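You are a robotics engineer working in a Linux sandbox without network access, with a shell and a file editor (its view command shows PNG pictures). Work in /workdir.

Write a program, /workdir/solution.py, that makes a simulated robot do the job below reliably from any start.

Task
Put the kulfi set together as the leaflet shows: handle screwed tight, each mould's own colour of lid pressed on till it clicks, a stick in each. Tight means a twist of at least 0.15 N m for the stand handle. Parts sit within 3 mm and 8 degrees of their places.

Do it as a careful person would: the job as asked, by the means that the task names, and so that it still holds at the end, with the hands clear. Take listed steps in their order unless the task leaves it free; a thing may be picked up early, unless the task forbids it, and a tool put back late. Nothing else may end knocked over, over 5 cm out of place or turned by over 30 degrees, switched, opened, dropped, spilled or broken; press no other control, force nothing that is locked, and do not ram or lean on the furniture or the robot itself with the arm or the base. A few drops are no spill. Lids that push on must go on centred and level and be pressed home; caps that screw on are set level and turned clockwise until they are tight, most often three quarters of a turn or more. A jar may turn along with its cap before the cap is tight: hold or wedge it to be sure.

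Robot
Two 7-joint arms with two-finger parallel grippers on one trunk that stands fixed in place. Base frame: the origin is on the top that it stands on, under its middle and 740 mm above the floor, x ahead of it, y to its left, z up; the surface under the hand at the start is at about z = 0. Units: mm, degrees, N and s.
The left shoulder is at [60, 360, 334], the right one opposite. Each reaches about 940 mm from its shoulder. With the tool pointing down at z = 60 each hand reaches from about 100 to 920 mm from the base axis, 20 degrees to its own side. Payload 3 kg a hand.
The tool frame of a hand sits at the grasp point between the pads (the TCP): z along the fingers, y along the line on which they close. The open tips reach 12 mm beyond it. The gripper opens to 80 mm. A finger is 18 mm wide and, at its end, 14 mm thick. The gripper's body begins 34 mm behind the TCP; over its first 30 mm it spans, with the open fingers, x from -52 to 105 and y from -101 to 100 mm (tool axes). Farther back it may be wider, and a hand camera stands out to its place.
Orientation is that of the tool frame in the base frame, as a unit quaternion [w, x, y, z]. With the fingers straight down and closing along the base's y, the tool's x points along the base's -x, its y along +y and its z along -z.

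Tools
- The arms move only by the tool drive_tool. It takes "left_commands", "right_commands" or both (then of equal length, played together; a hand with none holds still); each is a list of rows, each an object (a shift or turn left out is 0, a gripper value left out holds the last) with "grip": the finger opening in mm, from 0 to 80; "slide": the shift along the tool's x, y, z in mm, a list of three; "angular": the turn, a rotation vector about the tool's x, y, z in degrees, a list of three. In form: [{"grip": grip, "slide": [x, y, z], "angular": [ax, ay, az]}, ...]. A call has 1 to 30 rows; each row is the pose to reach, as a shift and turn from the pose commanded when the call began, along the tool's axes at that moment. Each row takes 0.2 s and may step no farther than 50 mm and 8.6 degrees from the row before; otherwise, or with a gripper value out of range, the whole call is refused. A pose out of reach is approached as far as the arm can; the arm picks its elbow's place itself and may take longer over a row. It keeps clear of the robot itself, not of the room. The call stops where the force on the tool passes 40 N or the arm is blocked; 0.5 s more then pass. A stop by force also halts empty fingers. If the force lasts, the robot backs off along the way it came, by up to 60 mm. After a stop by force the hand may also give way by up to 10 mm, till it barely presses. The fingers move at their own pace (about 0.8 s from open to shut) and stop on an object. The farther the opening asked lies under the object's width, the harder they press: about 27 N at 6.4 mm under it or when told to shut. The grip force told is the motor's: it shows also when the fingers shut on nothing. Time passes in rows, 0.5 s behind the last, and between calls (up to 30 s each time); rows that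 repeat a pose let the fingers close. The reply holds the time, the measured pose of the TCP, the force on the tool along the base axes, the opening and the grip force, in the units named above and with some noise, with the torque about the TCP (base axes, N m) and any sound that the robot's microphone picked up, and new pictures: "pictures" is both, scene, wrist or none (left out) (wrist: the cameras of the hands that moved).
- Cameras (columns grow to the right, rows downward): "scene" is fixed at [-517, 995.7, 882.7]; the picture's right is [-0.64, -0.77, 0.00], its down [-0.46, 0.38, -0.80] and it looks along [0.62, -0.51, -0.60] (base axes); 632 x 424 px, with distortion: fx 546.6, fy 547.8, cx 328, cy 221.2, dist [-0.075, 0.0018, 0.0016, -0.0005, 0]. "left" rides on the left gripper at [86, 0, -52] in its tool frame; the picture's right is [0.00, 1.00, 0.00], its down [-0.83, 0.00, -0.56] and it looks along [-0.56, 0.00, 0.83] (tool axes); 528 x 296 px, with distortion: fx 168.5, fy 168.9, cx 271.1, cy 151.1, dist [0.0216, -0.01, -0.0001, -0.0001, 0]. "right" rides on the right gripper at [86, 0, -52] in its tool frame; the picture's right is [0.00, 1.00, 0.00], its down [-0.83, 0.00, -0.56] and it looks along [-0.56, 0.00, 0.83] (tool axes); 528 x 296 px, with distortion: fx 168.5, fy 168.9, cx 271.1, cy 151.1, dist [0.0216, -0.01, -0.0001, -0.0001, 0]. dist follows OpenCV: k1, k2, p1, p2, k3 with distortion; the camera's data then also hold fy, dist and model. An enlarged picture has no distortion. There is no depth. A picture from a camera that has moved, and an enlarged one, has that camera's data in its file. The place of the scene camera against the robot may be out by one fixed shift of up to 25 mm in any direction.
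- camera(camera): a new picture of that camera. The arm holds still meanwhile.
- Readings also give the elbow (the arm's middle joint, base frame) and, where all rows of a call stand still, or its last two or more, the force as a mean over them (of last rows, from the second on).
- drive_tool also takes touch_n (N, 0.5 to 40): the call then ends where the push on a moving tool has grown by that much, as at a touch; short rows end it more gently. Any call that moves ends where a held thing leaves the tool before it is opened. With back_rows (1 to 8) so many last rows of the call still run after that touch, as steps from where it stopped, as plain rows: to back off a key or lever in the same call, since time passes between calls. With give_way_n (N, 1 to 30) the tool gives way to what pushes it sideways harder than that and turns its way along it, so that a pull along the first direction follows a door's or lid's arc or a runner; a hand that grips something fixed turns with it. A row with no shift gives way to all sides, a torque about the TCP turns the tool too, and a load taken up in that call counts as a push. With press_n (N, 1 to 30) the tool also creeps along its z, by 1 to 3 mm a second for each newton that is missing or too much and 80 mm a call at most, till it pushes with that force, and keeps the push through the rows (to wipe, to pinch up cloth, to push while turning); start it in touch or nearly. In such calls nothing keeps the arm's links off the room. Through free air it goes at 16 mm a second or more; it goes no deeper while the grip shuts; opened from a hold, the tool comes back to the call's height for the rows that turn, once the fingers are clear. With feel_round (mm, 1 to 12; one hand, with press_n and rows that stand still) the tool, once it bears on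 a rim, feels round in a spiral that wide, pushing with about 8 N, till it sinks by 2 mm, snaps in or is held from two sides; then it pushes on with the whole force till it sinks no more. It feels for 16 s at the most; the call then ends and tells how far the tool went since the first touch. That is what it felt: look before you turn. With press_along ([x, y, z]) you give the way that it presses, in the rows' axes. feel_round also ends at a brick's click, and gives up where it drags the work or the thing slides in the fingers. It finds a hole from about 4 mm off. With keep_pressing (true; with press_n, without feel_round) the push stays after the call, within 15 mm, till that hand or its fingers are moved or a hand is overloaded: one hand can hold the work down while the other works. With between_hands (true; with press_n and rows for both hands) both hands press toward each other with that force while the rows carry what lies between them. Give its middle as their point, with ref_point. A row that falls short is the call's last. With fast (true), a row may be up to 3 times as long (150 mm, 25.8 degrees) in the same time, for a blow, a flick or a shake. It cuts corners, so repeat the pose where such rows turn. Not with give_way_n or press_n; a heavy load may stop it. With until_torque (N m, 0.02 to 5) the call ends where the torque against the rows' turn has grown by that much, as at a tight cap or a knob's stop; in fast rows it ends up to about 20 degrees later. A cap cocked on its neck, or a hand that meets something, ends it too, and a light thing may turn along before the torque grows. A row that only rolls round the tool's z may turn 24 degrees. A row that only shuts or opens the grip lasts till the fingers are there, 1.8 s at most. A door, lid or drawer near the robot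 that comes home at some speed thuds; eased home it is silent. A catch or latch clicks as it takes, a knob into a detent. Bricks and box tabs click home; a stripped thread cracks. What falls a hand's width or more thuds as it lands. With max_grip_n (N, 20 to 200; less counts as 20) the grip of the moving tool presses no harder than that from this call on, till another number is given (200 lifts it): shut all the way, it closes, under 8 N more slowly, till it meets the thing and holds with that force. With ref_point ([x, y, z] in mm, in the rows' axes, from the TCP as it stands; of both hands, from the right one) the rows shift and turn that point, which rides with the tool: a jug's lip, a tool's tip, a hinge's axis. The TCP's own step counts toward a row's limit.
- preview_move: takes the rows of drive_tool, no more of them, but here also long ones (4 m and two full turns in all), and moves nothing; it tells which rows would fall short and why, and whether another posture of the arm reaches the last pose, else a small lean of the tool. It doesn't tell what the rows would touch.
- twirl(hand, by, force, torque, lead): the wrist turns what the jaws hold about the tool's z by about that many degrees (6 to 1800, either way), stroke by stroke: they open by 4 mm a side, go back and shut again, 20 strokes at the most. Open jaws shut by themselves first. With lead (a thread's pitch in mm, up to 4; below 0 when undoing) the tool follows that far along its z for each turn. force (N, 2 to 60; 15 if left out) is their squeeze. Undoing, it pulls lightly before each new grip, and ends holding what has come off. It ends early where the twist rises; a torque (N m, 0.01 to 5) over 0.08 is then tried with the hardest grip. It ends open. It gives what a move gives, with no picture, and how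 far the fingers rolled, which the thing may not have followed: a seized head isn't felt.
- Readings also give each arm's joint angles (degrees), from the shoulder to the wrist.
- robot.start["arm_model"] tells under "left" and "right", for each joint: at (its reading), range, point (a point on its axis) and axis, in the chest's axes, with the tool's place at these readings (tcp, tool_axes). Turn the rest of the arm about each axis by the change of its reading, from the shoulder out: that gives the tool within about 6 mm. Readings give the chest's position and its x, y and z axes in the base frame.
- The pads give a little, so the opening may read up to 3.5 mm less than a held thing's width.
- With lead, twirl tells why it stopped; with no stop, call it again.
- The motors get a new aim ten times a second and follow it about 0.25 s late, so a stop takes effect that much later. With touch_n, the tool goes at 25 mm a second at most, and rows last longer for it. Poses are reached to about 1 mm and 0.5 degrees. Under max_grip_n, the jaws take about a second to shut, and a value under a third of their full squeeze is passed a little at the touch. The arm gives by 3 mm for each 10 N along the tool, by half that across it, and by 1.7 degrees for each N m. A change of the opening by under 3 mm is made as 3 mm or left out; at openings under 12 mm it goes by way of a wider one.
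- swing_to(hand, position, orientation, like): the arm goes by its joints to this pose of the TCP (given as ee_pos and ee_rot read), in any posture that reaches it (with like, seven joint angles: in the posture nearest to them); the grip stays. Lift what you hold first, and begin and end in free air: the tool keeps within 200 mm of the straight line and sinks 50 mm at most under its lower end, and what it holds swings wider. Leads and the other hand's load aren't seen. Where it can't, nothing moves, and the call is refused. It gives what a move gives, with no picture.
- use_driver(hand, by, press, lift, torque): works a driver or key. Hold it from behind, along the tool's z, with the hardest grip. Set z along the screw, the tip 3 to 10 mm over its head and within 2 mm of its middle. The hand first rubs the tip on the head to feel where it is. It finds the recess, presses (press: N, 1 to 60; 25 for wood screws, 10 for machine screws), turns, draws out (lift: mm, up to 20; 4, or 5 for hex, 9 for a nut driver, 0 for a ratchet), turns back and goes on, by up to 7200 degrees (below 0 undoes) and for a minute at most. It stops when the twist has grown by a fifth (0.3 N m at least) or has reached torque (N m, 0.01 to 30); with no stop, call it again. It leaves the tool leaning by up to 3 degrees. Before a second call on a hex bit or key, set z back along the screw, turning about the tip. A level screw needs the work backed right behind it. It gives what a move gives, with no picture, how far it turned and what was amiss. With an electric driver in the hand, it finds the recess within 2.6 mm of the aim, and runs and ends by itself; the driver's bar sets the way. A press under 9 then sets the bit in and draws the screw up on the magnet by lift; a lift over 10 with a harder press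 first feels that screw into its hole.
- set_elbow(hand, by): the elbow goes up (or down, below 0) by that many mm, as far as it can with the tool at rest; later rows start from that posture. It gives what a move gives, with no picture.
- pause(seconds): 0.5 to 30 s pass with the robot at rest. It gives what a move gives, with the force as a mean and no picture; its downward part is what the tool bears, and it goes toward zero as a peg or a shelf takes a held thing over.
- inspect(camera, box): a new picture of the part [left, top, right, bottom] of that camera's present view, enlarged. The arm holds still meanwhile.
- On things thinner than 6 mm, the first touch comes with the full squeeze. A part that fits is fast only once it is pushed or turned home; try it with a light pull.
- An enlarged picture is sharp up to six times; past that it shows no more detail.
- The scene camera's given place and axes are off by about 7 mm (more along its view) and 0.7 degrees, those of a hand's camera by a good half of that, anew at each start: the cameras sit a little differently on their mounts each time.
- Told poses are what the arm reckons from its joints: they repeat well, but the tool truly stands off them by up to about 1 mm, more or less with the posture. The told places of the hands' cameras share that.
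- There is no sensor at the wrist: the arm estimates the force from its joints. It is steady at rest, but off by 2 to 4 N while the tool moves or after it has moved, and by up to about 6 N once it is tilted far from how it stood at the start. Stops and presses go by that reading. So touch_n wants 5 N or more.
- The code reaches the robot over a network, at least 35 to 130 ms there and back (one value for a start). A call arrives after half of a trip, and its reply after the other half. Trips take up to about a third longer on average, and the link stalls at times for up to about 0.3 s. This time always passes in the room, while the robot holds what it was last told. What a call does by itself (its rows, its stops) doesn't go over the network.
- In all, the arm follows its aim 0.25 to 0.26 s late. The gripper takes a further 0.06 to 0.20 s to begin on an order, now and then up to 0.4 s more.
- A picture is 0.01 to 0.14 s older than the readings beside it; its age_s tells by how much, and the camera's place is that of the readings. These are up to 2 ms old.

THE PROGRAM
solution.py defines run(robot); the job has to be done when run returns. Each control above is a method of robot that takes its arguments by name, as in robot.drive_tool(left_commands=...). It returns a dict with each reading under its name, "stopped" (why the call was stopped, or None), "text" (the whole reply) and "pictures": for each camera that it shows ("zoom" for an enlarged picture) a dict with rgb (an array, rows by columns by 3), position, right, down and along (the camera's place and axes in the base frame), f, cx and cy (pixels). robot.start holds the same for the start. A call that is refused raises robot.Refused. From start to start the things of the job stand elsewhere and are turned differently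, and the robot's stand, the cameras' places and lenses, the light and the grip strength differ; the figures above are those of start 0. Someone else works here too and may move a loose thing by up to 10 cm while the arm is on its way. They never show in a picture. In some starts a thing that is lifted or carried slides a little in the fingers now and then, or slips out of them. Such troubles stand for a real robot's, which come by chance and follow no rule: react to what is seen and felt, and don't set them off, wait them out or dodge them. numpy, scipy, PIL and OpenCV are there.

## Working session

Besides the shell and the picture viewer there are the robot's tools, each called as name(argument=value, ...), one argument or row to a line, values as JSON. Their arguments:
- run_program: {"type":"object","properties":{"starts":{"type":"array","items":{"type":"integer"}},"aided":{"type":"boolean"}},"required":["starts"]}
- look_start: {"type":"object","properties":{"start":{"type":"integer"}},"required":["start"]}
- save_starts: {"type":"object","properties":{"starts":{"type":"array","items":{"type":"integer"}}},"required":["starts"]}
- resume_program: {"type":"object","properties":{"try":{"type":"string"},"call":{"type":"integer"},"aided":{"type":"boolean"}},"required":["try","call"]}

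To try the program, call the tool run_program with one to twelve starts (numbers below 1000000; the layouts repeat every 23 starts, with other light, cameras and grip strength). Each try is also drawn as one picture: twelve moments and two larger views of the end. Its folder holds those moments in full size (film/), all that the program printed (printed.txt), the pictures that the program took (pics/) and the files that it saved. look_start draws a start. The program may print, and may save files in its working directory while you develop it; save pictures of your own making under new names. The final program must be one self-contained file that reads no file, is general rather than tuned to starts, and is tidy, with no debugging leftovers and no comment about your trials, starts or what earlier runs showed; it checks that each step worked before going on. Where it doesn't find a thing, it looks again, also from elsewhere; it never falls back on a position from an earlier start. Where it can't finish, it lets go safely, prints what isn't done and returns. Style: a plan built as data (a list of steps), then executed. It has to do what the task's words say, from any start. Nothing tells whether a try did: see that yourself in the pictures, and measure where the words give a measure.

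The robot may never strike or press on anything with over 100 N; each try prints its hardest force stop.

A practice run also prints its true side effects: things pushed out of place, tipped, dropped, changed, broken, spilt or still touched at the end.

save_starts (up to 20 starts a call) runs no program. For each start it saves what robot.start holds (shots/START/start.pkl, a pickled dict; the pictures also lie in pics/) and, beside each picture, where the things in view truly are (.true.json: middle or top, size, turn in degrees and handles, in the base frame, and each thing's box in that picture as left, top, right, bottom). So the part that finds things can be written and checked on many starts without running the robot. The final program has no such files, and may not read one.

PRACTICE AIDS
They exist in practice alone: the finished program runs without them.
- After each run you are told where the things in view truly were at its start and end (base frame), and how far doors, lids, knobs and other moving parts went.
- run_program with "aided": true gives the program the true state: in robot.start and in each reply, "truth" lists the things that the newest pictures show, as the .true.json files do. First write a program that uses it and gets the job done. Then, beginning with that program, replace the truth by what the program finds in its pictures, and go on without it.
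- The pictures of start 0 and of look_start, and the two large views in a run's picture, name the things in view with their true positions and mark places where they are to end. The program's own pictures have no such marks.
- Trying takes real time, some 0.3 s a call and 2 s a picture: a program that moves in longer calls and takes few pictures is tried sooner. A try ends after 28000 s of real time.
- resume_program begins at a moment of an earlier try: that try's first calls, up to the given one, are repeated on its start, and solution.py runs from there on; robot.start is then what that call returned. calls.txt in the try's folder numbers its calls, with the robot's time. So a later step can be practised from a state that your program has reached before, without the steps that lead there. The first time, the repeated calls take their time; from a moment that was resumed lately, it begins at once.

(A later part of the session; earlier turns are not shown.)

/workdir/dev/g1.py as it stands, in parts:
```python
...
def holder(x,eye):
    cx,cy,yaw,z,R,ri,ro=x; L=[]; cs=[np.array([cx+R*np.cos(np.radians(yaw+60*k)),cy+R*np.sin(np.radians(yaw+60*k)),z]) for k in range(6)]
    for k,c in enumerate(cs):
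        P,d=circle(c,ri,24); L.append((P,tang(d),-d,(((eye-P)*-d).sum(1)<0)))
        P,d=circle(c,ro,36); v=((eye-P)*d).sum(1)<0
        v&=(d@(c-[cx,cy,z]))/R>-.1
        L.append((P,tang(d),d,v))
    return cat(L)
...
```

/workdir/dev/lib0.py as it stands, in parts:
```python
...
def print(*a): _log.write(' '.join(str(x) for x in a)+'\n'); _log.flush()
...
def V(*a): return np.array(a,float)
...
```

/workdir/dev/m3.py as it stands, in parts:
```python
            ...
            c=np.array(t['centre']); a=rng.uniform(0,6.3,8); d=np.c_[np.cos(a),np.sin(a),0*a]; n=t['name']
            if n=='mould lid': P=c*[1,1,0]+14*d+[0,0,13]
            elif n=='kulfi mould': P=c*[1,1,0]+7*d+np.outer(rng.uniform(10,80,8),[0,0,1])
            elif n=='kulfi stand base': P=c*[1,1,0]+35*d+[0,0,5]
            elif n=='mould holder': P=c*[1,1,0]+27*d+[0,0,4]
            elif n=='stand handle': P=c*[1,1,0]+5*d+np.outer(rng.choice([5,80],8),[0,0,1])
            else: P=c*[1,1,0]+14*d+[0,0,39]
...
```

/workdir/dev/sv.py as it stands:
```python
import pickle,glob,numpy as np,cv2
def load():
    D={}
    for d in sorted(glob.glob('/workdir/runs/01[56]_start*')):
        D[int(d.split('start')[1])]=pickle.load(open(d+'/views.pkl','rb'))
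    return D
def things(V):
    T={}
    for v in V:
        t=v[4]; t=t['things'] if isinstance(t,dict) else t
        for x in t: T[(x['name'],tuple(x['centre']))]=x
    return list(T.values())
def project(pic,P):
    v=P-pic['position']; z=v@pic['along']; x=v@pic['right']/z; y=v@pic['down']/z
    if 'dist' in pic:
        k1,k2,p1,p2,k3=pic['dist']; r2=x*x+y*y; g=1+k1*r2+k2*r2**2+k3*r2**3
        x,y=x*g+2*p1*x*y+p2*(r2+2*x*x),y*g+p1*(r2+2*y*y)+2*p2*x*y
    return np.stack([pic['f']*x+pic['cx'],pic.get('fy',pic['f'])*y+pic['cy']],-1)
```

View /workdir/v/a.png

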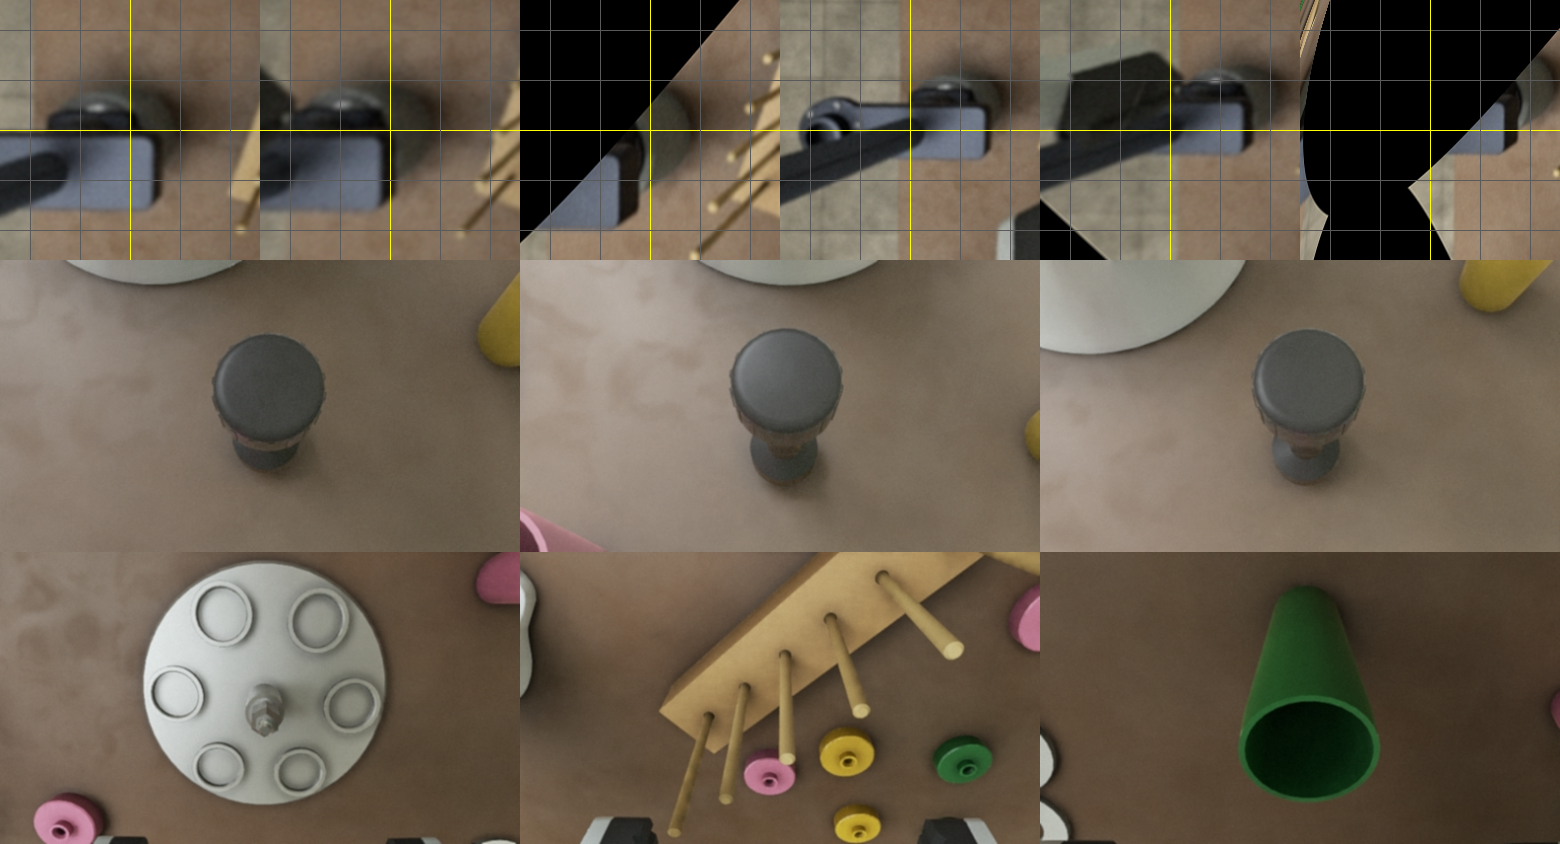

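```bash
mkdir -p /workdir/src; cd /workdir/src; cat > a_geometry.py <<'E'
"""Put the kulfi set together as its leaflet shows.

The left arm does the work and its camera does the looking; the right arm is lifted out of the way.
Things are found by colour in wide pictures, then measured by fitting their edges in enlarged ones.
Lengths are in mm, angles in degrees, forces in N; a pose is a 4 x 4 matrix in the base frame.
"""
import functools
import itertools
from collections import namedtuple

import cv2
import numpy as np
from numpy.linalg import inv, norm
from scipy.ndimage import gaussian_filter1d
from scipy.optimize import least_squares
from scipy.spatial import ConvexHull
from scipy.spatial.transform import Rotation


class Trouble(Exception):
    """A step did not work out; the robot looks round and tries again."""


# ---------------------------------------------------------------------------------------- poses

def pose(position=(0, 0, 0), turn=(0, 0, 0)):
    T = np.eye(4)
    T[:3, :3] = Rotation.from_rotvec(turn, degrees=True).as_matrix()
    T[:3, 3] = position
    return T


def spin(angle):
    return pose(turn=(0, 0, angle))


def raised(T, height):
    return pose((0, 0, height)) @ T


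def moved(T, points):
    return points @ T[:3, :3].T + T[:3, 3]


def unit(v):
    return v / (norm(v, axis=-1, keepdims=True) + 1e-9)


def direction(angle):
    a = np.radians(angle)
    return np.stack([np.cos(a), np.sin(a), 0 * a], -1)


def bearing(v):
    return np.degrees(np.arctan2(v[1], v[0]))


def wrapped(angle, middle=0.0, period=360.0):
    return (angle - middle + period / 2) % period + middle - period / 2


def lean(T):
    """The angle between the pose's z axis and the vertical."""
    return np.degrees(np.arccos(np.clip(T[2, 2], -1, 1)))


def upright(T):
    """The pose at the same place and heading, with its z axis straight up."""
    return pose(T[:3, 3], (0, 0, bearing(T[:3, 0])))


def ramp(x, low, high):
    return np.clip((x - low) / (high - low), 0, 1)


# --------------------------------------------------------------------------------------- shapes

def ring(radius, z, centre=(0, 0, 0), start=0, span=360):
    """Points on a level arc, and the arc's direction at each."""
    count = int(np.clip(radius * span / 130, 20, 72))
    angles = start + span * (np.arange(count) + 0.5) / count
    return np.add(centre, (0, 0, z)) + radius * direction(angles), direction(angles + 90)


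class Shape:
    """A solid in its own frame: `distance` is below zero inside, `bounds` are two opposite corners."""

    @functools.cached_property
    def skin(self):
        """Points spread over the surface."""
        step = max(3.0, np.ptp(self.bounds, axis=0).max() / 40)
        axes = [np.arange(low - step / 2, high + step, step) for low, high in self.bounds.T]
        points = np.stack(np.meshgrid(*axes), -1).reshape(-1, 3)
        gap = self.distance(points)
        near = (gap > -0.2 * step) & (gap < 0.9 * step)
        points, gap = points[near], gap[near]
        slope = np.stack([self.distance(points + 0.01 * e) - gap for e in np.eye(3)], -1)
        return points - gap[:, None] * unit(slope)


class Prism(Shape):
    """A convex outline in the x-z plane, drawn out from y0 to y1."""

    def __init__(self, outline, y0, y1):
        self.corners = np.array([(x, y, z) for x, z in outline for y in (y0, y1)], float)
        self.planes = np.unique(ConvexHull(self.corners).equations.round(6), axis=0)
        self.bounds = np.array([self.corners.min(0), self.corners.max(0)])

    def distance(self, points):
        return (points @ self.planes[:, :3].T + self.planes[:, 3]).max(-1)


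def box(x0, x1, y0, y1, z0, z1):
    return Prism([(x0, z0), (x1, z0), (x1, z1), (x0, z1)], y0, y1)


class Lathe(Shape):
    """A round solid from its (radius, z) profile, with the rings and walls that show as edges."""

    def __init__(self, profile, rings=(), walls=()):
        self.radii, self.heights = np.array(profile, float).T
        self.section = np.array([(0, profile[0][1]), *profile, (0, profile[-1][1])], float)
        self.radius, self.height = self.radii.max(), self.heights[-1]
        self.bounds = np.array([(-self.radius, -self.radius, 0), (self.radius, self.radius, self.height)])
        self.rings, self.walls = list(rings), [(profile[k], profile[k + 1]) for k in walls]

    def distance(self, points):
        r, z = np.hypot(points[..., 0], points[..., 1]), points[..., 2]
        gap = np.inf
        for (r0, z0), (dr, dz) in zip(self.section, np.diff(self.section, axis=0)):
            t = np.clip(((r - r0) * dr + (z - z0) * dz) / (dr * dr + dz * dz), 0, 1)
            gap = np.minimum(gap, np.hypot(r - r0 - t * dr, z - z0 - t * dz))
        return np.where(r < np.interp(z, self.heights, self.radii, left=0, right=0), -gap, gap)

    def edges(self, eye):
        """Edge points and edge directions for a camera at `eye`."""
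        lines = list(self.rings)
        for (r0, z0), (r1, z1) in self.walls:
            grazing = (r0 + (r1 - r0) / (z1 - z0) * (eye[2] - z0)) / np.hypot(eye[0], eye[1])
            if abs(grazing) < 0.9:
                t = np.linspace(0.08, 0.92, int(np.clip((z1 - z0) / 4, 3, 20)))[:, None]
                for side in (-1, 1):
                    out = direction(bearing(eye) + side * np.degrees(np.arccos(grazing)))
                    a, b = r0 * out + (0, 0, z0), r1 * out + (0, 0, z1)
                    lines.append((a + t * (b - a), unit(b - a) + 0 * t))
        return [np.concatenate(column) for column in zip(*lines)]


SEATS = [56 * direction(60.0 * k) for k in range(6)]


class Holder(Lathe):
    """A hub on a plate of six rings."""

    def __init__(self):
        rings = [ring(14, 22)]
        for k, seat in enumerate(SEATS):
            rings += [ring(17.15, 4, seat), ring(30.1, 4, seat, 60 * k - 85, 170)]
        super().__init__([(14, 0), (14, 22)], rings)
        self.radius = 86.1
        self.bounds[:, :2] = [[-self.radius], [self.radius]]

    def distance(self, points):
        x, y, z = np.moveaxis(points, -1, 0)
        to_seat = np.min([np.hypot(x - seat[0], y - seat[1]) for seat in SEATS], 0)
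        in_plan = np.maximum(np.minimum(to_seat - 30.1, np.hypot(x, y) - 45), 17.15 - to_seat)
        return np.minimum(np.maximum(in_plan, abs(z - 2) - 2), super().distance(points))


SHAPES = {
    'base': Lathe([(78.6, 0), (78.6, 6), (10.5, 6), (10.5, 44), (7.5, 44), (7.5, 60), (3, 65), (3, 74)],
                  [ring(78.6, 6)] + [ring(r, 9, seat) for seat in SEATS for r in (15, 17.5)]),
    'holder': Holder(),
    'handle': Lathe([(12, 0), (12, 10), (6, 17), (6, 66), (15, 75), (15, 86.5), (13.5, 88)],
                    [ring(12, 0.3), ring(14.6, 87.3)], [0, 2, 4]),
    'mould': Lathe([(13.4, 0), (19, 85)], [ring(13.4, 0), ring(19, 85), ring(17.2, 85)], [0]),
    'lid': Lathe([(21.9, 0), (21.9, 13), (6.8, 13), (6.8, 19.2)],
                 [ring(21.9, 0), ring(21.9, 13), ring(6.8, 19.2), ring(5.1, 19.2)], [0]),
    'stick': Lathe([(3, 0), (3, 125)], [ring(3, 0), ring(3, 125)], [0]),
    'block': box(-107, 107, -25, 25, 0, 39),
    'leaflet': Prism([(0, 0), (143, 280), (260, 280), (260, 0)], -220, 220),
    'leaflet foot': box(0, 40, -208, 208, 0, 10),
    'arm foot': Lathe([(95, 0), (95, 40), (72, 80), (72, 330)]),
    'pole': Lathe([(45, 0), (45, 100), (20, 100), (20, 520)]),
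    'pole plate': box(-115, 78, -30, 30, 95, 135),
}
BLOCK_HOLES = [pose((34 * (k - 2.5), 0, 4)) for k in range(6)]


class Thing:
    def __init__(self, kind, T, colour=None):
        self.kind, self.T, self.colour, self.shape = kind, T, colour, SHAPES[kind]

    def __str__(self):
        return f'{self.colour} {self.kind}' if self.kind in ('mould', 'lid') else self.kind

    @property
    def place(self):
        return self.T[:3, 3]

    @property
    def skin(self):
        return moved(self.T, self.shape.skin)

    def distance(self, points):
        return self.shape.distance(moved(inv(self.T), points))

    def edges(self, eye):
        points, tangents = self.shape.edges(moved(inv(self.T), eye))
        return moved(self.T, points), tangents @ self.T[:3, :3].T


SHOULDER = np.array([60.0, 360.0, 334.0])
FIXTURES = [Thing('arm foot', pose((60, 360, 0))), Thing('arm foot', pose((60, -360, 0))),
            Thing('pole', pose()), Thing('pole plate', pose())]
PALM = [Prism([(-17, -34), (17, -34), (22, -60), (30, -90), (30, -110), (-30, -110), (-30, -90), (-22, -60)],
              -101, 101),
        box(-52, -28, -15, 15, -82, -42), box(-50, 50, -50, 50, -265, -110)]
CAMERA = Prism([(70, -55), (88, -43), (107, -70), (88, -95), (30, -105), (30, -88)], -15, 15)


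@functools.lru_cache(None)
def fingers(gap):
    """The two fingers in the tool's frame."""
    return [box(-9, 9, side * gap / 2, side * (gap / 2 + thick), top, bottom)
            for side in (-1, 1) for thick, top, bottom in ((14.5, -9, 11.5), (20, -17, -9), (26, -34, -17))]


def distance_to(solids, points):
    return functools.reduce(np.minimum, (solid.distance(points) for solid in solids), np.inf)


E
cat > b_vision.py <<'E'
# --------------------------------------------------------------------------------------- vision

class View:
    """A picture of the hand's camera, with the hand as it was when the picture was taken."""

    def __init__(self, picture, mount, in_hand, gap):
        self.picture, self.gap = picture, round(gap)
        self.told = np.eye(4)
        self.told[:3] = np.transpose([picture[key] for key in ('right', 'down', 'along', 'position')])
        self.camera, self.hand = self.told @ mount, self.told @ inv(in_hand)
        self.size = np.array(picture['rgb'].shape[1::-1])

    @functools.cached_property
    def image(self):
        return cv2.GaussianBlur(self.picture['rgb'].astype(np.float32), (0, 0), 0.7)

    @property
    def eye(self):
        return self.camera[:3, 3]

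    def project(self, points):
        x, y, z = np.moveaxis(moved(inv(self.camera), points), -1, 0)
        x, y, lens = x / np.maximum(z, 1), y / np.maximum(z, 1), self.picture
        if 'dist' in lens:
            r2 = np.minimum(x * x + y * y, 4)
            stretch = 1 + r2 * (lens['dist'][0] + r2 * lens['dist'][1])
            x, y = x * stretch, y * stretch
        pixels = np.stack([lens['f'] * x + lens['cx'], lens.get('fy', lens['f']) * y + lens['cy']], -1)
        return np.where(z[..., None] > 1, pixels, -10)

    def shows(self, points):
        pixels = self.project(points)
        return ((pixels > 3) & (pixels < self.size - 4)).all(-1)

    def sample(self, points, image=None):
        """The colours at a 2-D array of points."""
        pixels = self.project(points).astype(np.float32)
        if image is None:
            return cv2.remap(self.image, pixels, None, cv2.INTER_LINEAR, borderMode=cv2.BORDER_REPLICATE)
        return cv2.remap(image, pixels, None, cv2.INTER_LINEAR)

    def in_sight(self, points, owners=(), others=()):
        """Which points are not hidden by the hand, by the things that they lie on, or by others."""
        span = norm(self.eye - points, axis=1, keepdims=True)
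        steps = np.minimum(np.r_[1:6, 7:span.max():3], span - 20)
        rays = points[:, None] + steps[..., None] * unit(self.eye - points)[:, None]
        clear = distance_to(fingers(self.gap) + PALM[:1], moved(inv(self.hand), rays)) > 1.5
        clear &= distance_to(owners, rays) > -0.3
        for other in others:
            if other.distance(rays[::4, ::4]).min() < 20:
                clear &= other.distance(rays) > 1.2
        return clear.all(1)

    def outline(self, things, others):
        """The visible edge points of things, and for each the direction across its edge."""
        points, tangents = map(np.concatenate, zip(*(thing.edges(self.eye) for thing in things)))
        keep = self.shows(points) & self.in_sight(points, things, others)
        return points[keep], unit(np.cross(tangents, self.eye - points))[keep]

    def snap(self, points, normals, reach):
        """How far along each normal the picture has its edge, and how sure that is (0 to 1)."""
        step = 0.1
        offsets = np.arange(-reach - 1, reach + 1.01, step)
        colours = self.sample(points[:, None] + offsets[:, None] * normals[:, None])
        slope = norm(gaussian_filter1d(colours, 0.25 / step, axis=1, order=1), axis=2) / step
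        peak = slope[:, 10:-10].argmax(1) + 10
        before, top, after = (slope[np.arange(len(peak)), peak + k] for k in (-1, 0, 1))
        fraction = np.clip((before - after) / np.minimum(before - 2 * top + after, -1e-6) / 2, -1, 1)
        sure = top ** 2 / (top ** 2 + 12 ** 2) * (top >= np.maximum(before, after))
        return offsets[peak] + step * fraction, sure


def fit(view, things, others, frame, search, spread):
    """Move things together till their edges lie on the picture's. Returns the share of edges that do.

    `search` and `spread` each hold three shifts along and three turns about the axes of `frame`:
    how far to search, and how far the things are likely to be off.
    """
    start = [thing.T for thing in things]

    def displace(by):
        for thing, T in zip(things, start):
            thing.T = frame @ pose(by[:3], by[3:]) @ inv(frame) @ T

    def local_outline():
        points, normals = view.outline(things, others)
        return moved(inv(frame), points), normals @ frame[:3, :3]

    points, normals = local_outline()
    if len(points) < 12:
        return 0.0
    levers = [1, 1, 1] + [np.radians(norm(np.cross(e, points), axis=1).max()) for e in np.eye(3)]
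    ranges = [np.linspace(-s, s, 2 * int(np.ceil(s * lever / 1.5)) + 1) for s, lever in zip(search, levers)]
    trials = np.array(list(itertools.product(*ranges)))
    few = slice(None, None, len(points) // 150 + 1)
    scores = []
    for batch in np.array_split(trials, len(trials) // 2000 + 1):
        turns = Rotation.from_rotvec(batch[:, 3:], degrees=True).as_matrix().transpose(0, 2, 1)
        sides = [view.sample(moved(frame, (points + s * normals)[few] @ turns + batch[:, None, :3]))
                 for s in (-0.9, 0.9)]
        contrast = norm(sides[0] - sides[1], axis=2)
        scores.append((contrast / (contrast + 15)).mean(1))
    doubt = 0.004 * norm(trials / spread, axis=1)
    by = trials[(np.concatenate(scores) - doubt).argmax()]

    for reach in (1.2, 0.8, 0.6):
        displace(by)
        points, normals = local_outline()
        if len(points) < 12:
            return 0.0
        offsets, sure = view.snap(moved(frame, points), normals @ frame[:3, :3].T, reach)
        slopes = np.c_[normals, np.radians(np.cross(points - by[:3], normals))]
        stiffness, change = 1 / np.square(spread), np.zeros(6)
        for _ in range(6):
            misfit = offsets - slopes @ change
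            weights = sure / (1 + (misfit / (reach / 3)) ** 2) * 600 / len(points)
            change = np.linalg.solve(slopes.T * weights @ slopes + np.diag(stiffness),
                                     slopes.T * weights @ offsets - stiffness * by)
        by = by + change
    displace(by)
    return float((sure * (abs(offsets - slopes @ change) < 0.35)).mean())


def solve_mount(sightings):
    """The camera's offset from its told pose, from (view, holder pose) pairs of one standing holder."""
    seen = []
    for view, T in sightings:
        points, normals = view.outline([Thing('holder', T)], [])
        offsets, sure = view.snap(points, normals, 0.6)
        rays = points + offsets[:, None] * normals - view.eye
        planes = unit(np.cross(rays, np.cross(normals, rays))) @ view.camera[:3, :3]
        seen.append((view.told, moved(inv(T), points), planes * sure[:, None]))

    def misfit(x):
        mount, T = pose(x[:3], x[3:6]), sightings[0][1] @ pose(x[6:9], x[9:])
        gaps = [(moved(inv(told @ mount) @ T, points) * planes).sum(1) for told, points, planes in seen]
        return np.concatenate(gaps + [0.05 * x[:3], 0.3 * x[3:6]])

    x = least_squares(misfit, np.zeros(12), loss='soft_l1', f_scale=0.2).x
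    return pose(x[:3], x[3:6])


COLOURS = ('pink', 'green', 'yellow', 'white', 'black', 'wood', 'table')


def colour_maps(image, table):
    """How well each pixel matches each of COLOURS (0 to 1), judged against the table's colour."""
    red, green, blue = np.moveaxis(np.log((image + 8) / (table + 8)), -1, 0)
    u, v, light = red - green, blue - green, (red + green + blue) / 3
    pink, yellow = ramp(u + v, 0.12, 0.24), ramp(0.25 * light - v, 0.27, 0.38) * ramp(u, -0.4, -0.25)
    plain = ramp(abs(u + v), 0.2, 0.1)
    maps = [pink, ramp(u, -0.3, -0.5) * ramp(u + v, -0.3, -0.5), yellow,
            ramp(v - u, 0.16, 0.28) * ramp(light, -0.1, 0.2) * plain,
            ramp(light, -0.35, -0.7) * ramp(v - u, 0.0, 0.2) * ramp(abs(u + v), 0.35, 0.2),
            ramp(0.4 * light - v, 0.1, 0.2) * ramp(u, -0.2, -0.12) * (1 - yellow),
            ramp(abs(u), 0.16, 0.1) * ramp(abs(v - 0.2 * light), 0.14, 0.08)]
    return np.stack(maps, -1).astype(np.float32)


class Overview:
    """Wide pictures merged into level layers of colour, in which the things are looked for."""
    CELL = 3.0
    X, Y = np.meshgrid(np.arange(-300, 900, CELL), np.arange(-450, 1000, CELL), indexing='ij')

    def __init__(self, views, held=()):
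        self.views = views
        floor = self.points(0)[150:290:4, 120:390:4]
        self.table = np.median(np.concatenate([view.sample(floor)[view.shows(floor)] for view in views]), 0)
        free = self.free_pixels(views[-1], held)
        self.maps = [np.dstack([colour_maps(view.image, self.table) * free[..., None], free]) for view in views]
        self.layer = functools.lru_cache(None)(self.layer)

    @staticmethod
    def free_pixels(view, held):
        """The part of a picture that the hand and its load leave free."""
        lens, (width, height) = view.picture, view.size
        u, v = np.meshgrid(np.arange(4, width, 8), np.arange(4, height, 8))
        rays = unit(np.stack([u - lens['cx'], v - lens['cy'], lens['f'] + 0 * u], -1).reshape(-1, 3))
        free = view.in_sight(moved(view.camera, 240 * rays), others=held).reshape(u.shape)
        return cv2.resize(cv2.erode(free.astype(np.float32), None), (width, height))

    def points(self, z):
        return np.stack([self.X, self.Y, z + 0 * self.X], -1)

    def layer(self, z):
        points = self.points(z)
        total = sum(np.dstack([view.sample(points, maps[..., :4].copy()), view.sample(points, maps[..., 4:].copy())])
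                    for view, maps in zip(self.views, self.maps))
        return dict(zip(COLOURS, np.moveaxis(total[..., :-1] / (total[..., -1:] + 0.3), -1, 0).copy()))

    def match(self, thing, heights):
        """For each cell, how well the thing would fit there: its colour inside it, and none around it."""
        cells = int(norm(thing.shape.bounds, axis=1).max() / self.CELL) + 6
        x, y = self.CELL * np.mgrid[-cells:cells + 1, -cells:cells + 1]
        score = 0
        for z in heights:
            inside = thing.distance(np.stack([x, y, z + 0 * x], -1)) < 0
            gap = self.CELL * cv2.distanceTransform((~inside).astype(np.uint8), cv2.DIST_L2, 5)
            around = (gap > 3.5) & (gap < 13)
            kernel = (inside / inside.sum() - around / around.sum()).astype(np.float32)
            score = score + cv2.filter2D(self.layer(z)[thing.colour], -1, kernel)
        return score / len(heights)

    def find(self, kind, colour, stances, heights, count, least, taken, allowed=True):
        """Up to `count` things that match with a score of `least` or more, clear of those in `taken`."""
        scores = np.array([self.match(Thing(kind, T, colour), heights) for T in stances])
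        best = scores.max(0) * allowed
        found = []
        for _ in range(40):
            cell = np.unravel_index(best.argmax(), best.shape)
            if len(found) == count or best[cell] < least:
                break
            place = self.points(0)[cell]
            thing = Thing(kind, pose(place) @ stances[scores[:, cell[0], cell[1]].argmax()], colour)
            thing.score = best[cell]
            if np.min(distance_to(taken + found, thing.skin)) > -4:
                found.append(thing)
            best[np.hypot(self.X - place[0], self.Y - place[1]) < 25] = 0
        return found

    def bare(self, radius):
        """For each cell, the share of bare table within `radius` of it."""
        disc = cv2.getStructuringElement(cv2.MORPH_ELLIPSE, (2 * int(radius / self.CELL) + 1,) * 2)
        return cv2.filter2D(self.layer(2)['table'], -1, disc.astype(np.float32) / disc.sum())


E
cat > ../dev/t1.py <<'E'
import sys,time; sys.path.insert(0,'/workdir/dev')
from sv import load,things
exec(open('/workdir/src/a_geometry.py').read()+open('/workdir/src/b_vision.py').read())
np.set_printoptions(precision=1,suppress=True,linewidth=220)
D=load()
def views(V):
    out=[]
    for pic,p,R,q,_ in V[:6]:
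        T=np.eye(4); T[:3,:3]=R; T[:3,3]=p
        v=View(pic,np.eye(4),np.eye(4),80); out.append(View(pic,np.eye(4),inv(T)@v.told,80))
    return out
NAME={'base':'kulfi stand base','holder':'mould holder','mould':'kulfi mould','lid':'mould lid','handle':'stand handle'}
for s in [int(a) for a in sys.argv[1:]] or sorted(D):
    t0=time.process_time(); O=Overview(views(D[s])); T=things(D[s]); taken=list(FIXTURES); line=f'{s}: '
    on=O.bare(70)>.2
    def show(kind,F,n):
        global line
        line+=f' {kind[:3]}'
        for i,f in enumerate(F):
            c=[np.hypot(*(np.array(t['centre'][:2])-f.place[:2])) for t in T if t['name']==NAME.get(kind)]
            e=min(c) if c else 99
            line+=f" {f.score:.2f}"+(f"/{e:.0f}" if i<n and e<30 else '') if i<n else f" ({f.score:.2f})"
    F=O.find('leaflet foot','white',[spin(a) for a in range(-80,81,4)],[2],1,.1,taken); show('leaf',F,1); line+=f' {F[0].place[:2]} {bearing(F[0].T[:3,0]):.0f}'
    taken.append(Thing('leaflet',F[0].T))
    for kind,col,st,h,n in [('base','white',[pose()],[2],1),('holder','white',[spin(a) for a in range(0,60,5)],[2],1),('block','wood',[spin(a) for a in range(0,180,3)],[38],1),('handle','black',[pose()],[8,38,80],1)]+[('mould',c,[pose()],[8,38,80],2) for c in COLOURS[:3]]+[('lid',c,[pose()],[8],2) for c in COLOURS[:3]]:
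        F=O.find(kind,col,st,h,n+1,.1,taken,on); show(kind,F,n); taken+=F[:n]
        if kind=='block':
            st=np.array([t['centre'][:2] for t in T if 'stick' in t['name']]); line+=f"/{max(norm(st-(F[0].T@h)[:2,3],axis=1).min() for h in BLOCK_HOLES):.0f}"
    print(line,f'{time.process_time()-t0:.1f}s')
E
cd ..; python3 dev/t1.py
```

```text
0:  lea 0.53 [585. 240.] 0 bas 0.43 (0.32) hol 0.35 (0.28) blo 0.81/5 han 0.42/3 (0.19) mou 0.54/1 0.48/1 (0.36) mou 0.58/1 0.55/1 (0.32) mou 0.53/0 0.47 (0.45) lid 0.80/2 0.80 (0.23) lid 0.89 0.89/1 (0.25) lid 0.88 0.41 (0.31) 1.9s
1:  lea 0.51 [576. 219.] 0 bas 0.43 (0.33) hol 0.34 (0.27) blo 0.82/4 han 0.24/7 (0.20) mou 0.47/5 0.46/2 (0.41) mou 0.55/7 0.54/7 (0.45) mou 0.53/4 0.50/5 (0.43) lid 0.77/5 0.71/5 (0.16) lid 0.81/3 0.78 (0.25) lid 0.81/3 0.80 (0.35) 1.8s
2:  lea 0.47 [558.  99.] -44 bas 0.47 (0.32) hol 0.32 (0.28) blo 0.71/11 han 0.31/2 (0.22) mou 0.43/1 0.38 (0.38) mou 0.54/2 0.48/2 (0.37) mou 0.49/2 0.44 (0.44) lid 0.77 0.36 (0.31) lid 0.80 0.79 (0.28) lid 0.79 0.45 (0.28) 1.9s
3:  lea 0.53 [573. 378.] 0 bas 0.46 (0.33) hol 0.36 (0.36) blo 0.86/1 han 0.31/4 (0.18) mou 0.49/2 0.45/1 (0.39) mou 0.60/2 0.59/1 (0.46) mou 0.54/2 0.53/1 (0.43) lid 0.82/2 0.73 (0.28) lid 0.89 0.85 (0.30) lid 0.88 0.83 (0.33) 1.9s
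4:  lea 0.52 [606. 318.] 0 bas 0.39 (0.33) hol 0.30/22 (0.26) blo 0.79/8 han 0.29/10 (0.17) mou 0.47/2 0.43/7 (0.38) mou 0.55/4 0.54/6 (0.40) mou 0.55/1 0.48/5 (0.45) lid 0.72/2 0.63 (0.25) lid 0.78 0.78 (0.25) lid 0.83 0.77 (0.31) 1.8s
5:  lea 0.43 [582. 300.] 4 bas 0.42 (0.32) hol 0.33 (0.33) blo 0.79/4 han 0.28/16 (0.19) mou 0.47/3 0.46/2 (0.37) mou 0.53/6 0.50/1 (0.34) mou 0.47/0 0.46/4 (0.41) lid 0.77/2 0.70 (0.30) lid 0.75/2 0.74 (0.45) lid 0.83 0.79 (0.35) 1.8s
6:  lea 0.54 [585. 267.] 0 bas 0.44 (0.33) hol 0.35 (0.28) blo 0.75/6 han 0.41/2 (0.17) mou 0.51/3 0.50/4 (0.42) mou 0.59/3 0.58/3 (0.42) mou 0.53/1 0.51/2 (0.34) lid 0.81/3 0.73/2 (0.15) lid 0.84/3 0.81/4 (0.21) lid 0.85/4 0.75/3 (0.31) 1.8s
7:  lea 0.43 [579. 228.] -4 bas 0.44 (0.34) hol 0.33 (0.27) blo 0.80/9 han 0.33/5 (0.14) mou 0.46/4 0.39/9 (0.39) mou 0.51/2 0.49/7 (0.29) mou 0.46/4 0.45/5 (0.35) lid 0.70/2 0.64 (0.16) lid 0.77 0.71/5 (0.24) lid 0.77/5 0.67 (0.18) 1.9s
8:  lea 0.50 [588. 165.] 0 bas 0.48 (0.33) hol 0.35 (0.34) blo 0.75/17 han 0.45/2 (0.18) mou 0.49/3 0.47/4 (0.35) mou 0.61/3 0.59/1 (0.30) mou 0.56/1 0.54/3 (0.29) lid 0.77/2 0.62 (0.18) lid 0.84 0.79/4 (0.19) lid 0.82 0.70 (0.17) 1.9s
9:  lea 0.50 [576. 237.] 0 bas 0.49 (0.33) hol 0.36 (0.35) blo 0.80/7 han 0.37/5 (0.16) mou 0.50/2 0.49/5 (0.38) mou 0.59/2 0.59/3 (0.45) mou 0.54/3 0.54/3 (0.34) lid 0.82/3 0.75/8 (0.15) lid 0.85/4 0.84 (0.27) lid 0.87/4 0.85 (0.35) 1.8s
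10:  lea 0.47 [510.  36.] -44 bas 0.43 (0.32) hol 0.33 (0.28) blo 0.72 (0.14)/6 han 0.32/7 (0.29) mou 0.44/3 0.44/3 (0.39) mou 0.56/4 0.52/4 (0.44) mou 0.51/5 0.51/3 (0.39) lid 0.74/4 0.73 (0.23) lid 0.76/3 0.75 (0.32) lid 0.77 0.75 (0.26) 1.9s
11:  lea 0.50 [558.  66.] -44 bas 0.46 (0.32) hol 0.35 (0.34) blo 0.81/4 han 0.34/1 (0.24) mou 0.49/3 0.44/7 (0.37) mou 0.57/1 0.49/3 (0.48) mou 0.52/1 0.51/3 (0.44) lid 0.82/3 0.77 (0.28) lid 0.90 0.88/3 (0.30) lid 0.89 0.77 (0.28) 1.9s
14:  lea 0.45 [570. 156.] 0 bas 0.46 (0.33) hol 0.31 (0.28) blo 0.79/21 han 0.33/5 (0.17) mou 0.42/3 0.41/4 (0.36) mou 0.49/3 0.47/9 (0.29) mou 0.48/5 0.45/4 (0.29) lid 0.74/7 0.54 (0.15) lid 0.76 0.70 (0.19) lid 0.76 0.63 (0.24) 1.9s
```

```bash
cd /workdir; python3 - <<'E'
s=open('src/b_vision.py').read()
s=s.replace('''            thing.score = best[cell]
            if np.min(distance_to(taken + found, thing.skin)) > -4:
                found.append(thing)
''','''            if np.min(distance_to(taken + found, thing.skin)) > -4:
                thing.score = self.likeness(thing)
                found.append(thing)
''')
s=s.replace('''    def find(self''','''    def likeness(self, thing):
        """How well the thing's silhouette is filled with its colour, and its surround is not (0 to 1)."""
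        total = seen = 0
        for view, maps in zip(self.views, self.maps):
            skin = thing.skin
            u, v = view.project(skin[view.shows(skin)]).round().astype(int).T
            inside = np.zeros(maps.shape[:2], np.uint8)
            inside[v, u] = 1
            inside = cv2.morphologyEx(inside, cv2.MORPH_CLOSE, None)
            around = cv2.dilate(inside, None, iterations=4) > cv2.dilate(inside, None)
            if len(u) > 0.7 * len(skin) and maps[v, u, -1].mean() > 0.7:
                colour = maps[..., COLOURS.index(thing.colour)]
                total += colour[inside > 0].mean() - colour[around].mean()
                seen += 1
        return total / (seen + 0.2)

    def find(self''')
open('src/b_vision.py','w').write(s)
s=open('dev/t1.py').read()
s=s.replace("O.bare(70)>.2","O.bare(130)>.25").replace("[('mould',c,[pose()],[8,38,80],2) for c in COLOURS[:3]]+[('lid',c,[pose()],[8],2) for c in COLOURS[:3]]","[('lid',c,[pose()],[8],2) for c in COLOURS[:3]]+[('mould',c,[pose()],[8,38,80],2) for c in COLOURS[:3]]").replace("n+1,.1,taken,on);","n+2,.1,taken,on); F.sort(key=lambda f:-f.score); F=F[:n+1];")
open('dev/t1.py','w').write(s)
E
python3 dev/t1.py | sed 's/0\././g'
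```

```text
0:  lea .33 [585. 24.] 0 bas .87/0 (.53) hol .88/2 (.31) blo .51/5 han .58/3 (.40) lid .93 .93/2 (.48) lid .84/1 .84 (.61) lid .89 .82 (.41) mou .90/1 .90/1 mou .78/1 .67/1 mou .84/0 .76/6 (.04) 2.2s
1:  lea .29 [576. 219.] 0 bas .76/5 (.52) hol .81/4 (.28) blo .63/4 han .44 (.30) lid .83/5 .82/5 (.48) lid .77/3 .76 (.36) lid .84 .80/3 (.52) mou .79/5 .74/2 (.33) mou .76/7 .71/7 (.07) mou .81/5 .71/4 (.33) 2.3s
2:  lea .27 [558.  99.] -44 bas .82/1 (.50) hol .67/4 (.23) blo .54/11 han .45/2 (.38) lid .84/4 .82 (.55) lid .77 .76 (.44) lid .81 .81 (.49) mou .74/1 .54/3 (.08) mou .72/2 .64/2 (.29) mou .74/2 .69/7 (.36) 2.2s
3:  lea .33 [573. 378.] 0 bas .53 (.38) hol .37 (.36) blo .74/1 han .43 (.33) lid .92 .90/2 (.50) lid .83 .79 (.55) lid .89 .87 (.56) mou .89/1 .85/2 (.28) mou .78/2 .73/1 (-.02) mou .84/1 .77/2 (.30) 2.2s
4:  lea .32 [606. 318.] 0 bas .75/1 (.39) hol .72/6 (.26) blo .72/8 han .43 (.32) lid .82 .76/2 (.53) lid .79 .77 (.59) lid .87 .85 (.43) mou .73/2 .59/7 (.32) mou .79/4 .65/6 mou .78/5 .77/1 (.30) 2.1s
5:  lea .24 [582. 30.] 4 bas .79/5 (.50) hol .75/4 (.33) blo .68/4 han .40 (.31) lid .84 .81/2 (.54) lid .72 .72/2 (.52) lid .85 .83 (.49) mou .80/3 .78/2 (.12) mou .71/6 .71/1 (.12) mou .76/0 .73/4 (.07) 2.2s
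6:  lea .32 [585. 267.] 0 bas .87/1 (.53) hol .82/4 (.23) blo .61/6 han .56/2 (.42) lid .88/3 .87/2 (.46) lid .80/3 .77/4 (.47) lid .82/4 .79/3 (.47) mou .88/3 .87/4 (.31) mou .76/3 .75/3 (.10) mou .86/1 .59/2 (.05) 2.2s
7:  lea .30 [579. 228.] -4 bas .79/3 (.51) hol .79/3 (.30) blo .59/9 han .44/5 (.42) lid .84 .77/2 (.47) lid .73 .67/5 (.58) lid .78/5 .72 (.46) mou .77/4 .64/9 (.27) mou .70/2 .61/7 mou .74/4 .69/5 (.25) 2.0s
8:  lea .34 [588. 165.] 0 bas .88/1 (.51) hol .77/3 (.23) blo .49/17 han .59/2 (.41) lid .89/2 .74 (.55) lid .78 .76/4 (.37) lid .83 .71 (.50) mou .92/3 .86/4 (.33) mou .73/3 .70/1 mou .81/3 .80/1 (.24) 2.1s
9:  lea .30 [576. 237.] 0 bas .88/2 (.57) hol .85/4 (.31) blo .70/7 han .44 (.40) lid .88/3 .88/8 (.55) lid .77 .76/4 (.36) lid .85 .83/4 (.44) mou .84/5 .72/2 (.27) mou .78/3 .72/2 (.10) mou .81/3 .62/3 2.1s
10:  lea .20 [51.  36.] -44 bas .78/5 (.49) hol .72/4 (.23) blo .55 (.14)/6 han .46/7 (.13) lid .80 .79/4 (.51) lid .75/3 .73 (.43) lid .80 .77 (.47) mou .77/3 .72/3 mou .77/4 .72/4 (.03) mou .82/3 .81/5 (.32) 2.1s
11:  lea .28 [558.  66.] -44 bas .86/4 (.50) hol .76/3 (.30) blo .61/4 han .47/1 (.40) lid .93 .91/3 (.47) lid .85/3 .84 (.36) lid .90 .73 (.41) mou .83/3 .78/7 (.06) mou .76/1 .73/3 (.08) mou .80/1 .76/3 (.03) 2.2s
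14:  lea .28 [57. 156.] 0 bas .83/4 (.49) hol .57/6 (.32) blo .55/21 han .44/5 (.22) lid .81/7 .74 (.45) lid .72 .69 (.41) lid .75 .71 (.45) mou .69/3 .66/4 (.41) mou .71/9 .67/3 (.09) mou .75/5 .67/4 (.20) 2.1s
```

```bash
cd /workdir; cat > dev/t2.py <<'E'
exec(open('/workdir/dev/t1.py').read().split("NAME=")[0])
PAL=np.array([(200,100,255),(0,200,0),(0,230,255),(255,255,255),(255,0,0),(0,140,255),(50,60,70)],np.float32)
rows=[]
for s,ks in ((3,(0,2,4)),(9,(0,1,2))):
    O=Overview(views(D[s]))
    rows.append(np.hstack([O.views[k].picture['rgb'][:220,:,::-1] for k in ks]))
    rows.append(np.hstack([np.clip(O.maps[k][:220,:,:7]@PAL,0,255).astype(np.uint8) for k in ks]))
cv2.imwrite('/workdir/v/a.png',np.vstack(rows))
E
python3 dev/t2.py
```

```text
(no output)
```

View /workdir/v/a.png

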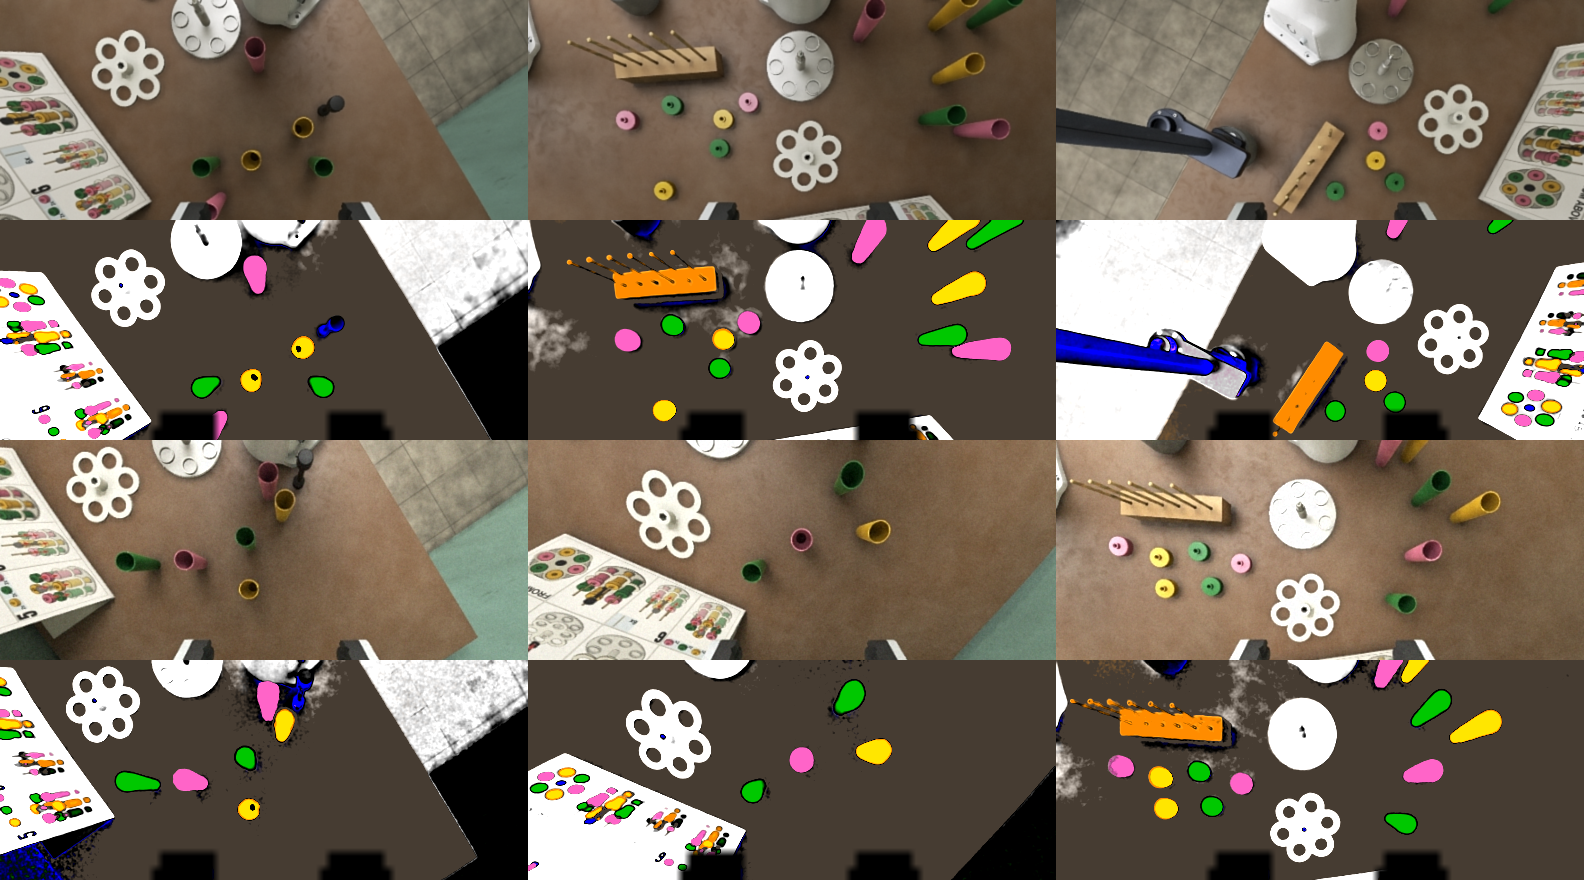

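```bash
cd /workdir; python3 - <<'E'
s=open('src/b_vision.py').read()
a=s.index('    def find(self'); b=s.index('    def bare(self')
s=s[:a]+'''    def guesses(self, kind, colour, stances, heights, taken):
        """The few places, clear of what is `taken`, where such a thing fits best; each with its likeness."""
        scores = np.array([self.match(Thing(kind, T, colour), heights) for T in stances])
        best = scores.max(0) * (self.bare(150) > 0.25)
        found = []
        for _ in range(40):
            i, j = np.unravel_index(best.argmax(), best.shape)
            if len(found) == 8 or best[i, j] < 0.12:
                break
            thing = Thing(kind, pose((self.X[i, j], self.Y[i, j], 0)) @ stances[scores[:, i, j].argmax()], colour)
            if not overlaps(thing, taken):
                found.append((self.likeness(thing), thing))
            best[np.hypot(self.X - self.X[i, j], self.Y - self.Y[i, j]) < 25] = 0
        return found

'''+s[b:]
s=s.replace("total += colour[inside > 0].mean() - colour[around].mean()","total += colour[inside > 0].mean() * (1 - colour[around].mean()) ** 2")
s=s.replace("ramp(light, -0.35, -0.7) * ramp(v - u, 0.0, 0.2) * ramp(abs(u + v), 0.35, 0.2),","ramp(light, 0.1, -0.3) * ramp(v - u, 0.14, 0.28) * plain,")
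s=s.replace("        self.layer = functools.lru_cache(None)(self.layer)\n","        self.layer, self.bare = functools.lru_cache(None)(self.layer), functools.lru_cache(None)(self.bare)\n")
open('src/b_vision.py','w').write(s)
s=open('src/a_geometry.py').read()
s=s.replace("'arm foot': Lathe([(95, 0), (95, 40), (72, 80), (72, 330)]),","'arm foot': Lathe([(70, 0), (70, 330)]),\n    'arm heel': Prism([(-155, 0), (-155, 70), (-70, 130), (-30, 130), (-30, 0)], -85, 85),")
s=s.replace("""FIXTURES = [Thing('arm foot', pose((60, 360, 0))), Thing('arm foot', pose((60, -360, 0))),
            Thing('pole', pose()), Thing('pole plate', pose())]""","""FIXTURES = [Thing(kind, pose((60, y, 0))) for kind in ('arm foot', 'arm heel') for y in (360, -360)]
FIXTURES += [Thing('pole', pose()), Thing('pole plate', pose())]""")
s+='''def overlaps(thing, others):
    return np.min(distance_to(others, thing.skin[::3])) < -5


'''
open('src/a_geometry.py','w').write(s)
s=open('dev/t1.py').read()
s=s[:s.index('for s in [int')]+'''
for s in [int(a) for a in sys.argv[1:]] or sorted(D):
    t0=time.process_time(); O=Overview(views(D[s])); T=things(D[s]); taken=list(FIXTURES); line=f'{s}: '
    G=sorted(O.guesses('leaflet foot','white',[spin(a) for a in range(-80,81,4)],[2],taken),key=lambda g:-g[0]); f=G[0][1]
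    line+=f'{G[0][0]:.2f}({G[1][0] if len(G)>1 else 0:.2f}) {f.place[:2].astype(int)} {bearing(f.T[:3,0]):.0f}'
    taken.append(Thing('leaflet',f.T)); G=[]; need={}
    for kind,col,st,h,n in [('base','white',[pose()],[2],1),('holder','white',[spin(a) for a in range(0,60,5)],[2],1),('block','wood',[spin(a) for a in range(0,180,3)],[38],1),('handle','black',[pose()],[8,38,80],1)]+[('lid',c,[pose()],[8],2) for c in COLOURS[:3]]+[('mould',c,[pose()],[8,38,80],2) for c in COLOURS[:3]]:
        G+=O.guesses(kind,col,st,h,taken); need[kind,col]=n
    out={}
    for sc,f in sorted(G,key=lambda g:-g[0]):
        k=f.kind,f.colour
        if overlaps(f,taken) or need[k]<0: continue
        need[k]-=1
        if need[k]<0: out.setdefault(f.kind,[]).append(f'({sc:.2f})'); continue
        taken.append(f)
        c=[np.hypot(*(np.array(t['centre'][:2])-f.place[:2])) for t in T if t['name']==NAME.get(f.kind)]; e=min(c) if c else 99
        out.setdefault(f.kind,[]).append(f'{sc:.2f}'+(f'/{e:.0f}' if e<30 and f.kind!='lid' else ''))
        if f.kind=='block':
            st=np.array([t['centre'] for t in T if 'stick' in t['name']]); out['block'].append(f'{len(st)}{moved(inv(f.T),st).mean(0)[:2]}')
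    print(line,' '.join(k[:3]+' '+' '.join(out[k]) for k in sorted(out)))
'''
open('dev/t1.py','w').write(s)
E
python3 dev/t1.py | sed -E 's/([ (])0\./\1./g'
```

```text
0: .27(.27) [585 240] 0 bas .87/0 (.49) blo .51 6[-2.2 -1.7] han .47/3 (.20) hol .88/2 (.37) lid .92 .90 .89 .84 .84 .82 (.30) (.23) (.21) mou .88/1 .87/1 .84/0 .77/1 .75/6 .63/1 (.25)
1: .26(.26) [576 300] 0 bas .69/5 (.47) blo .62 6[ .8 -2.1] han .33/3 (.17) hol .79/4 (.36) lid .82 .79 .78 .75 .74 .74 (.34) (.29) (.27) mou .78/5 .76/7 .71/7 .70/5 .67/4 .62/2 (.12) (.09) (.08)
2: .23(.22) [558  99] -44 bas .77/1 (.47) blo .53 6[-10.4   2.4] han .40/4 (.20) hol .63/4 (.34) lid .81 .81 .79 .77 .76 .76 (.24) (.22) (.20) mou .72/2 .70/2 .67/1 .66/7 .64/2 .51/3 (.37) (.11)
3: .26(.25) [573 378] 0 bas .75/2 (.49) blo .73 6[ .1 -1. ] han .42/7 (.25) hol .85/1 (.36) lid .90 .89 .86 .86 .83 .79 (.32) (.25) (.21) mou .88/1 .84/1 .80/2 .78/2 .77/2 .73/1 (.31)
4: .27(.26) [606 204] 0 bas .64/1 blo .69 6[ 7.2 -2.1] han .45/9 (.19) hol .65/6 (.33) lid .84 .83 .79 .76 .73 .62 (.24) (.21) (.19) mou .78/4 .72/1 .71/5 .62/6 .61/2 .45/7 (.10)
5: .24(.23) [582 354] 0 bas .74/5 blo .66 6[3.2 1. ] han .41/5 (.18) hol .71/4 (.35) lid .83 .83 .77 .72 .71 .71 (.39) (.32) (.23) mou .75/0 .73/3 .71/4 .70/2 .70/1 .70/6 (.19) (.12)
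6: .26(.26) [585 321] 0 bas .87/1 (.50) blo .60 6[-1.5  4.6] han .46/1 (.16) hol .81/4 (.36) lid .85 .84 .82 .79 .78 .77 (.43) (.23) (.21) mou .86/1 .86/3 .84/4 .76/3 .74/3 .59/2 (.12)
7: .25(.25) [579 228] -4 bas .70/3 (.45) blo .58 6[-3.3  5.8] han .37/5 (.27) hol .74/3 (.34) lid .79 .77 .72 .69 .67 .65 (.19) (.13) mou .71/4 .69/2 .68/4 .67/5 .58/7 .56/9
8: .28(.28) [588 165] 0 bas .85/1 (.47) blo .49 6[-8.5 12.4] han .48/4 (.18) hol .74/3 (.35) lid .86 .83 .78 .75 .72 .70 (.20) (.20) (.12) mou .90/3 .81/4 .81/3 .80/1 .73/3 .69/1 (.34) (.28)
9: .26(.25) [576 237] 0 bas .88/2 (.54) blo .69 6[-6.5 -0.7] han .35/6 (.18) hol .85/4 (.36) lid .87 .85 .85 .83 .76 .76 (.51) (.26) (.18) mou .81/3 .78/5 .78/3 .72/2 .69/2 .62/3 (.29)
10: .23(.23) [528  54] -44 bas .72/5 blo .54 6[6.2 .8] han .56/4 (.15) hol .70/4 (.35) lid .78 .75 .75 .73 .73 .72 (.31) (.20) (.19) mou .81/5 .79/3 .77/4 .71/4 .69/3 .59/3 (.13)
11: .23(.22) [558  66] -44 bas .84/4 (.47) blo .61 6[-3.2 -2.5] han .36/1 (.19) hol .74/3 (.37) lid .92 .90 .88 .85 .84 .73 (.28) (.25) (.22) mou .75/1 .75/3 .74/1 .73/3 .70/7 .69/3 (.00)
14: .24(.23) [570 156] 0 bas .79/4 blo .55 6[-18.5   9.2] han .50/3 (.15) hol .56/6 (.33) lid .77 .75 .72 .71 .70 .69 (.21) (.20) mou .72/5 .67/9 .67/3 .67/4 .62/3 .56/4 (.41) (.16) (.13)
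```

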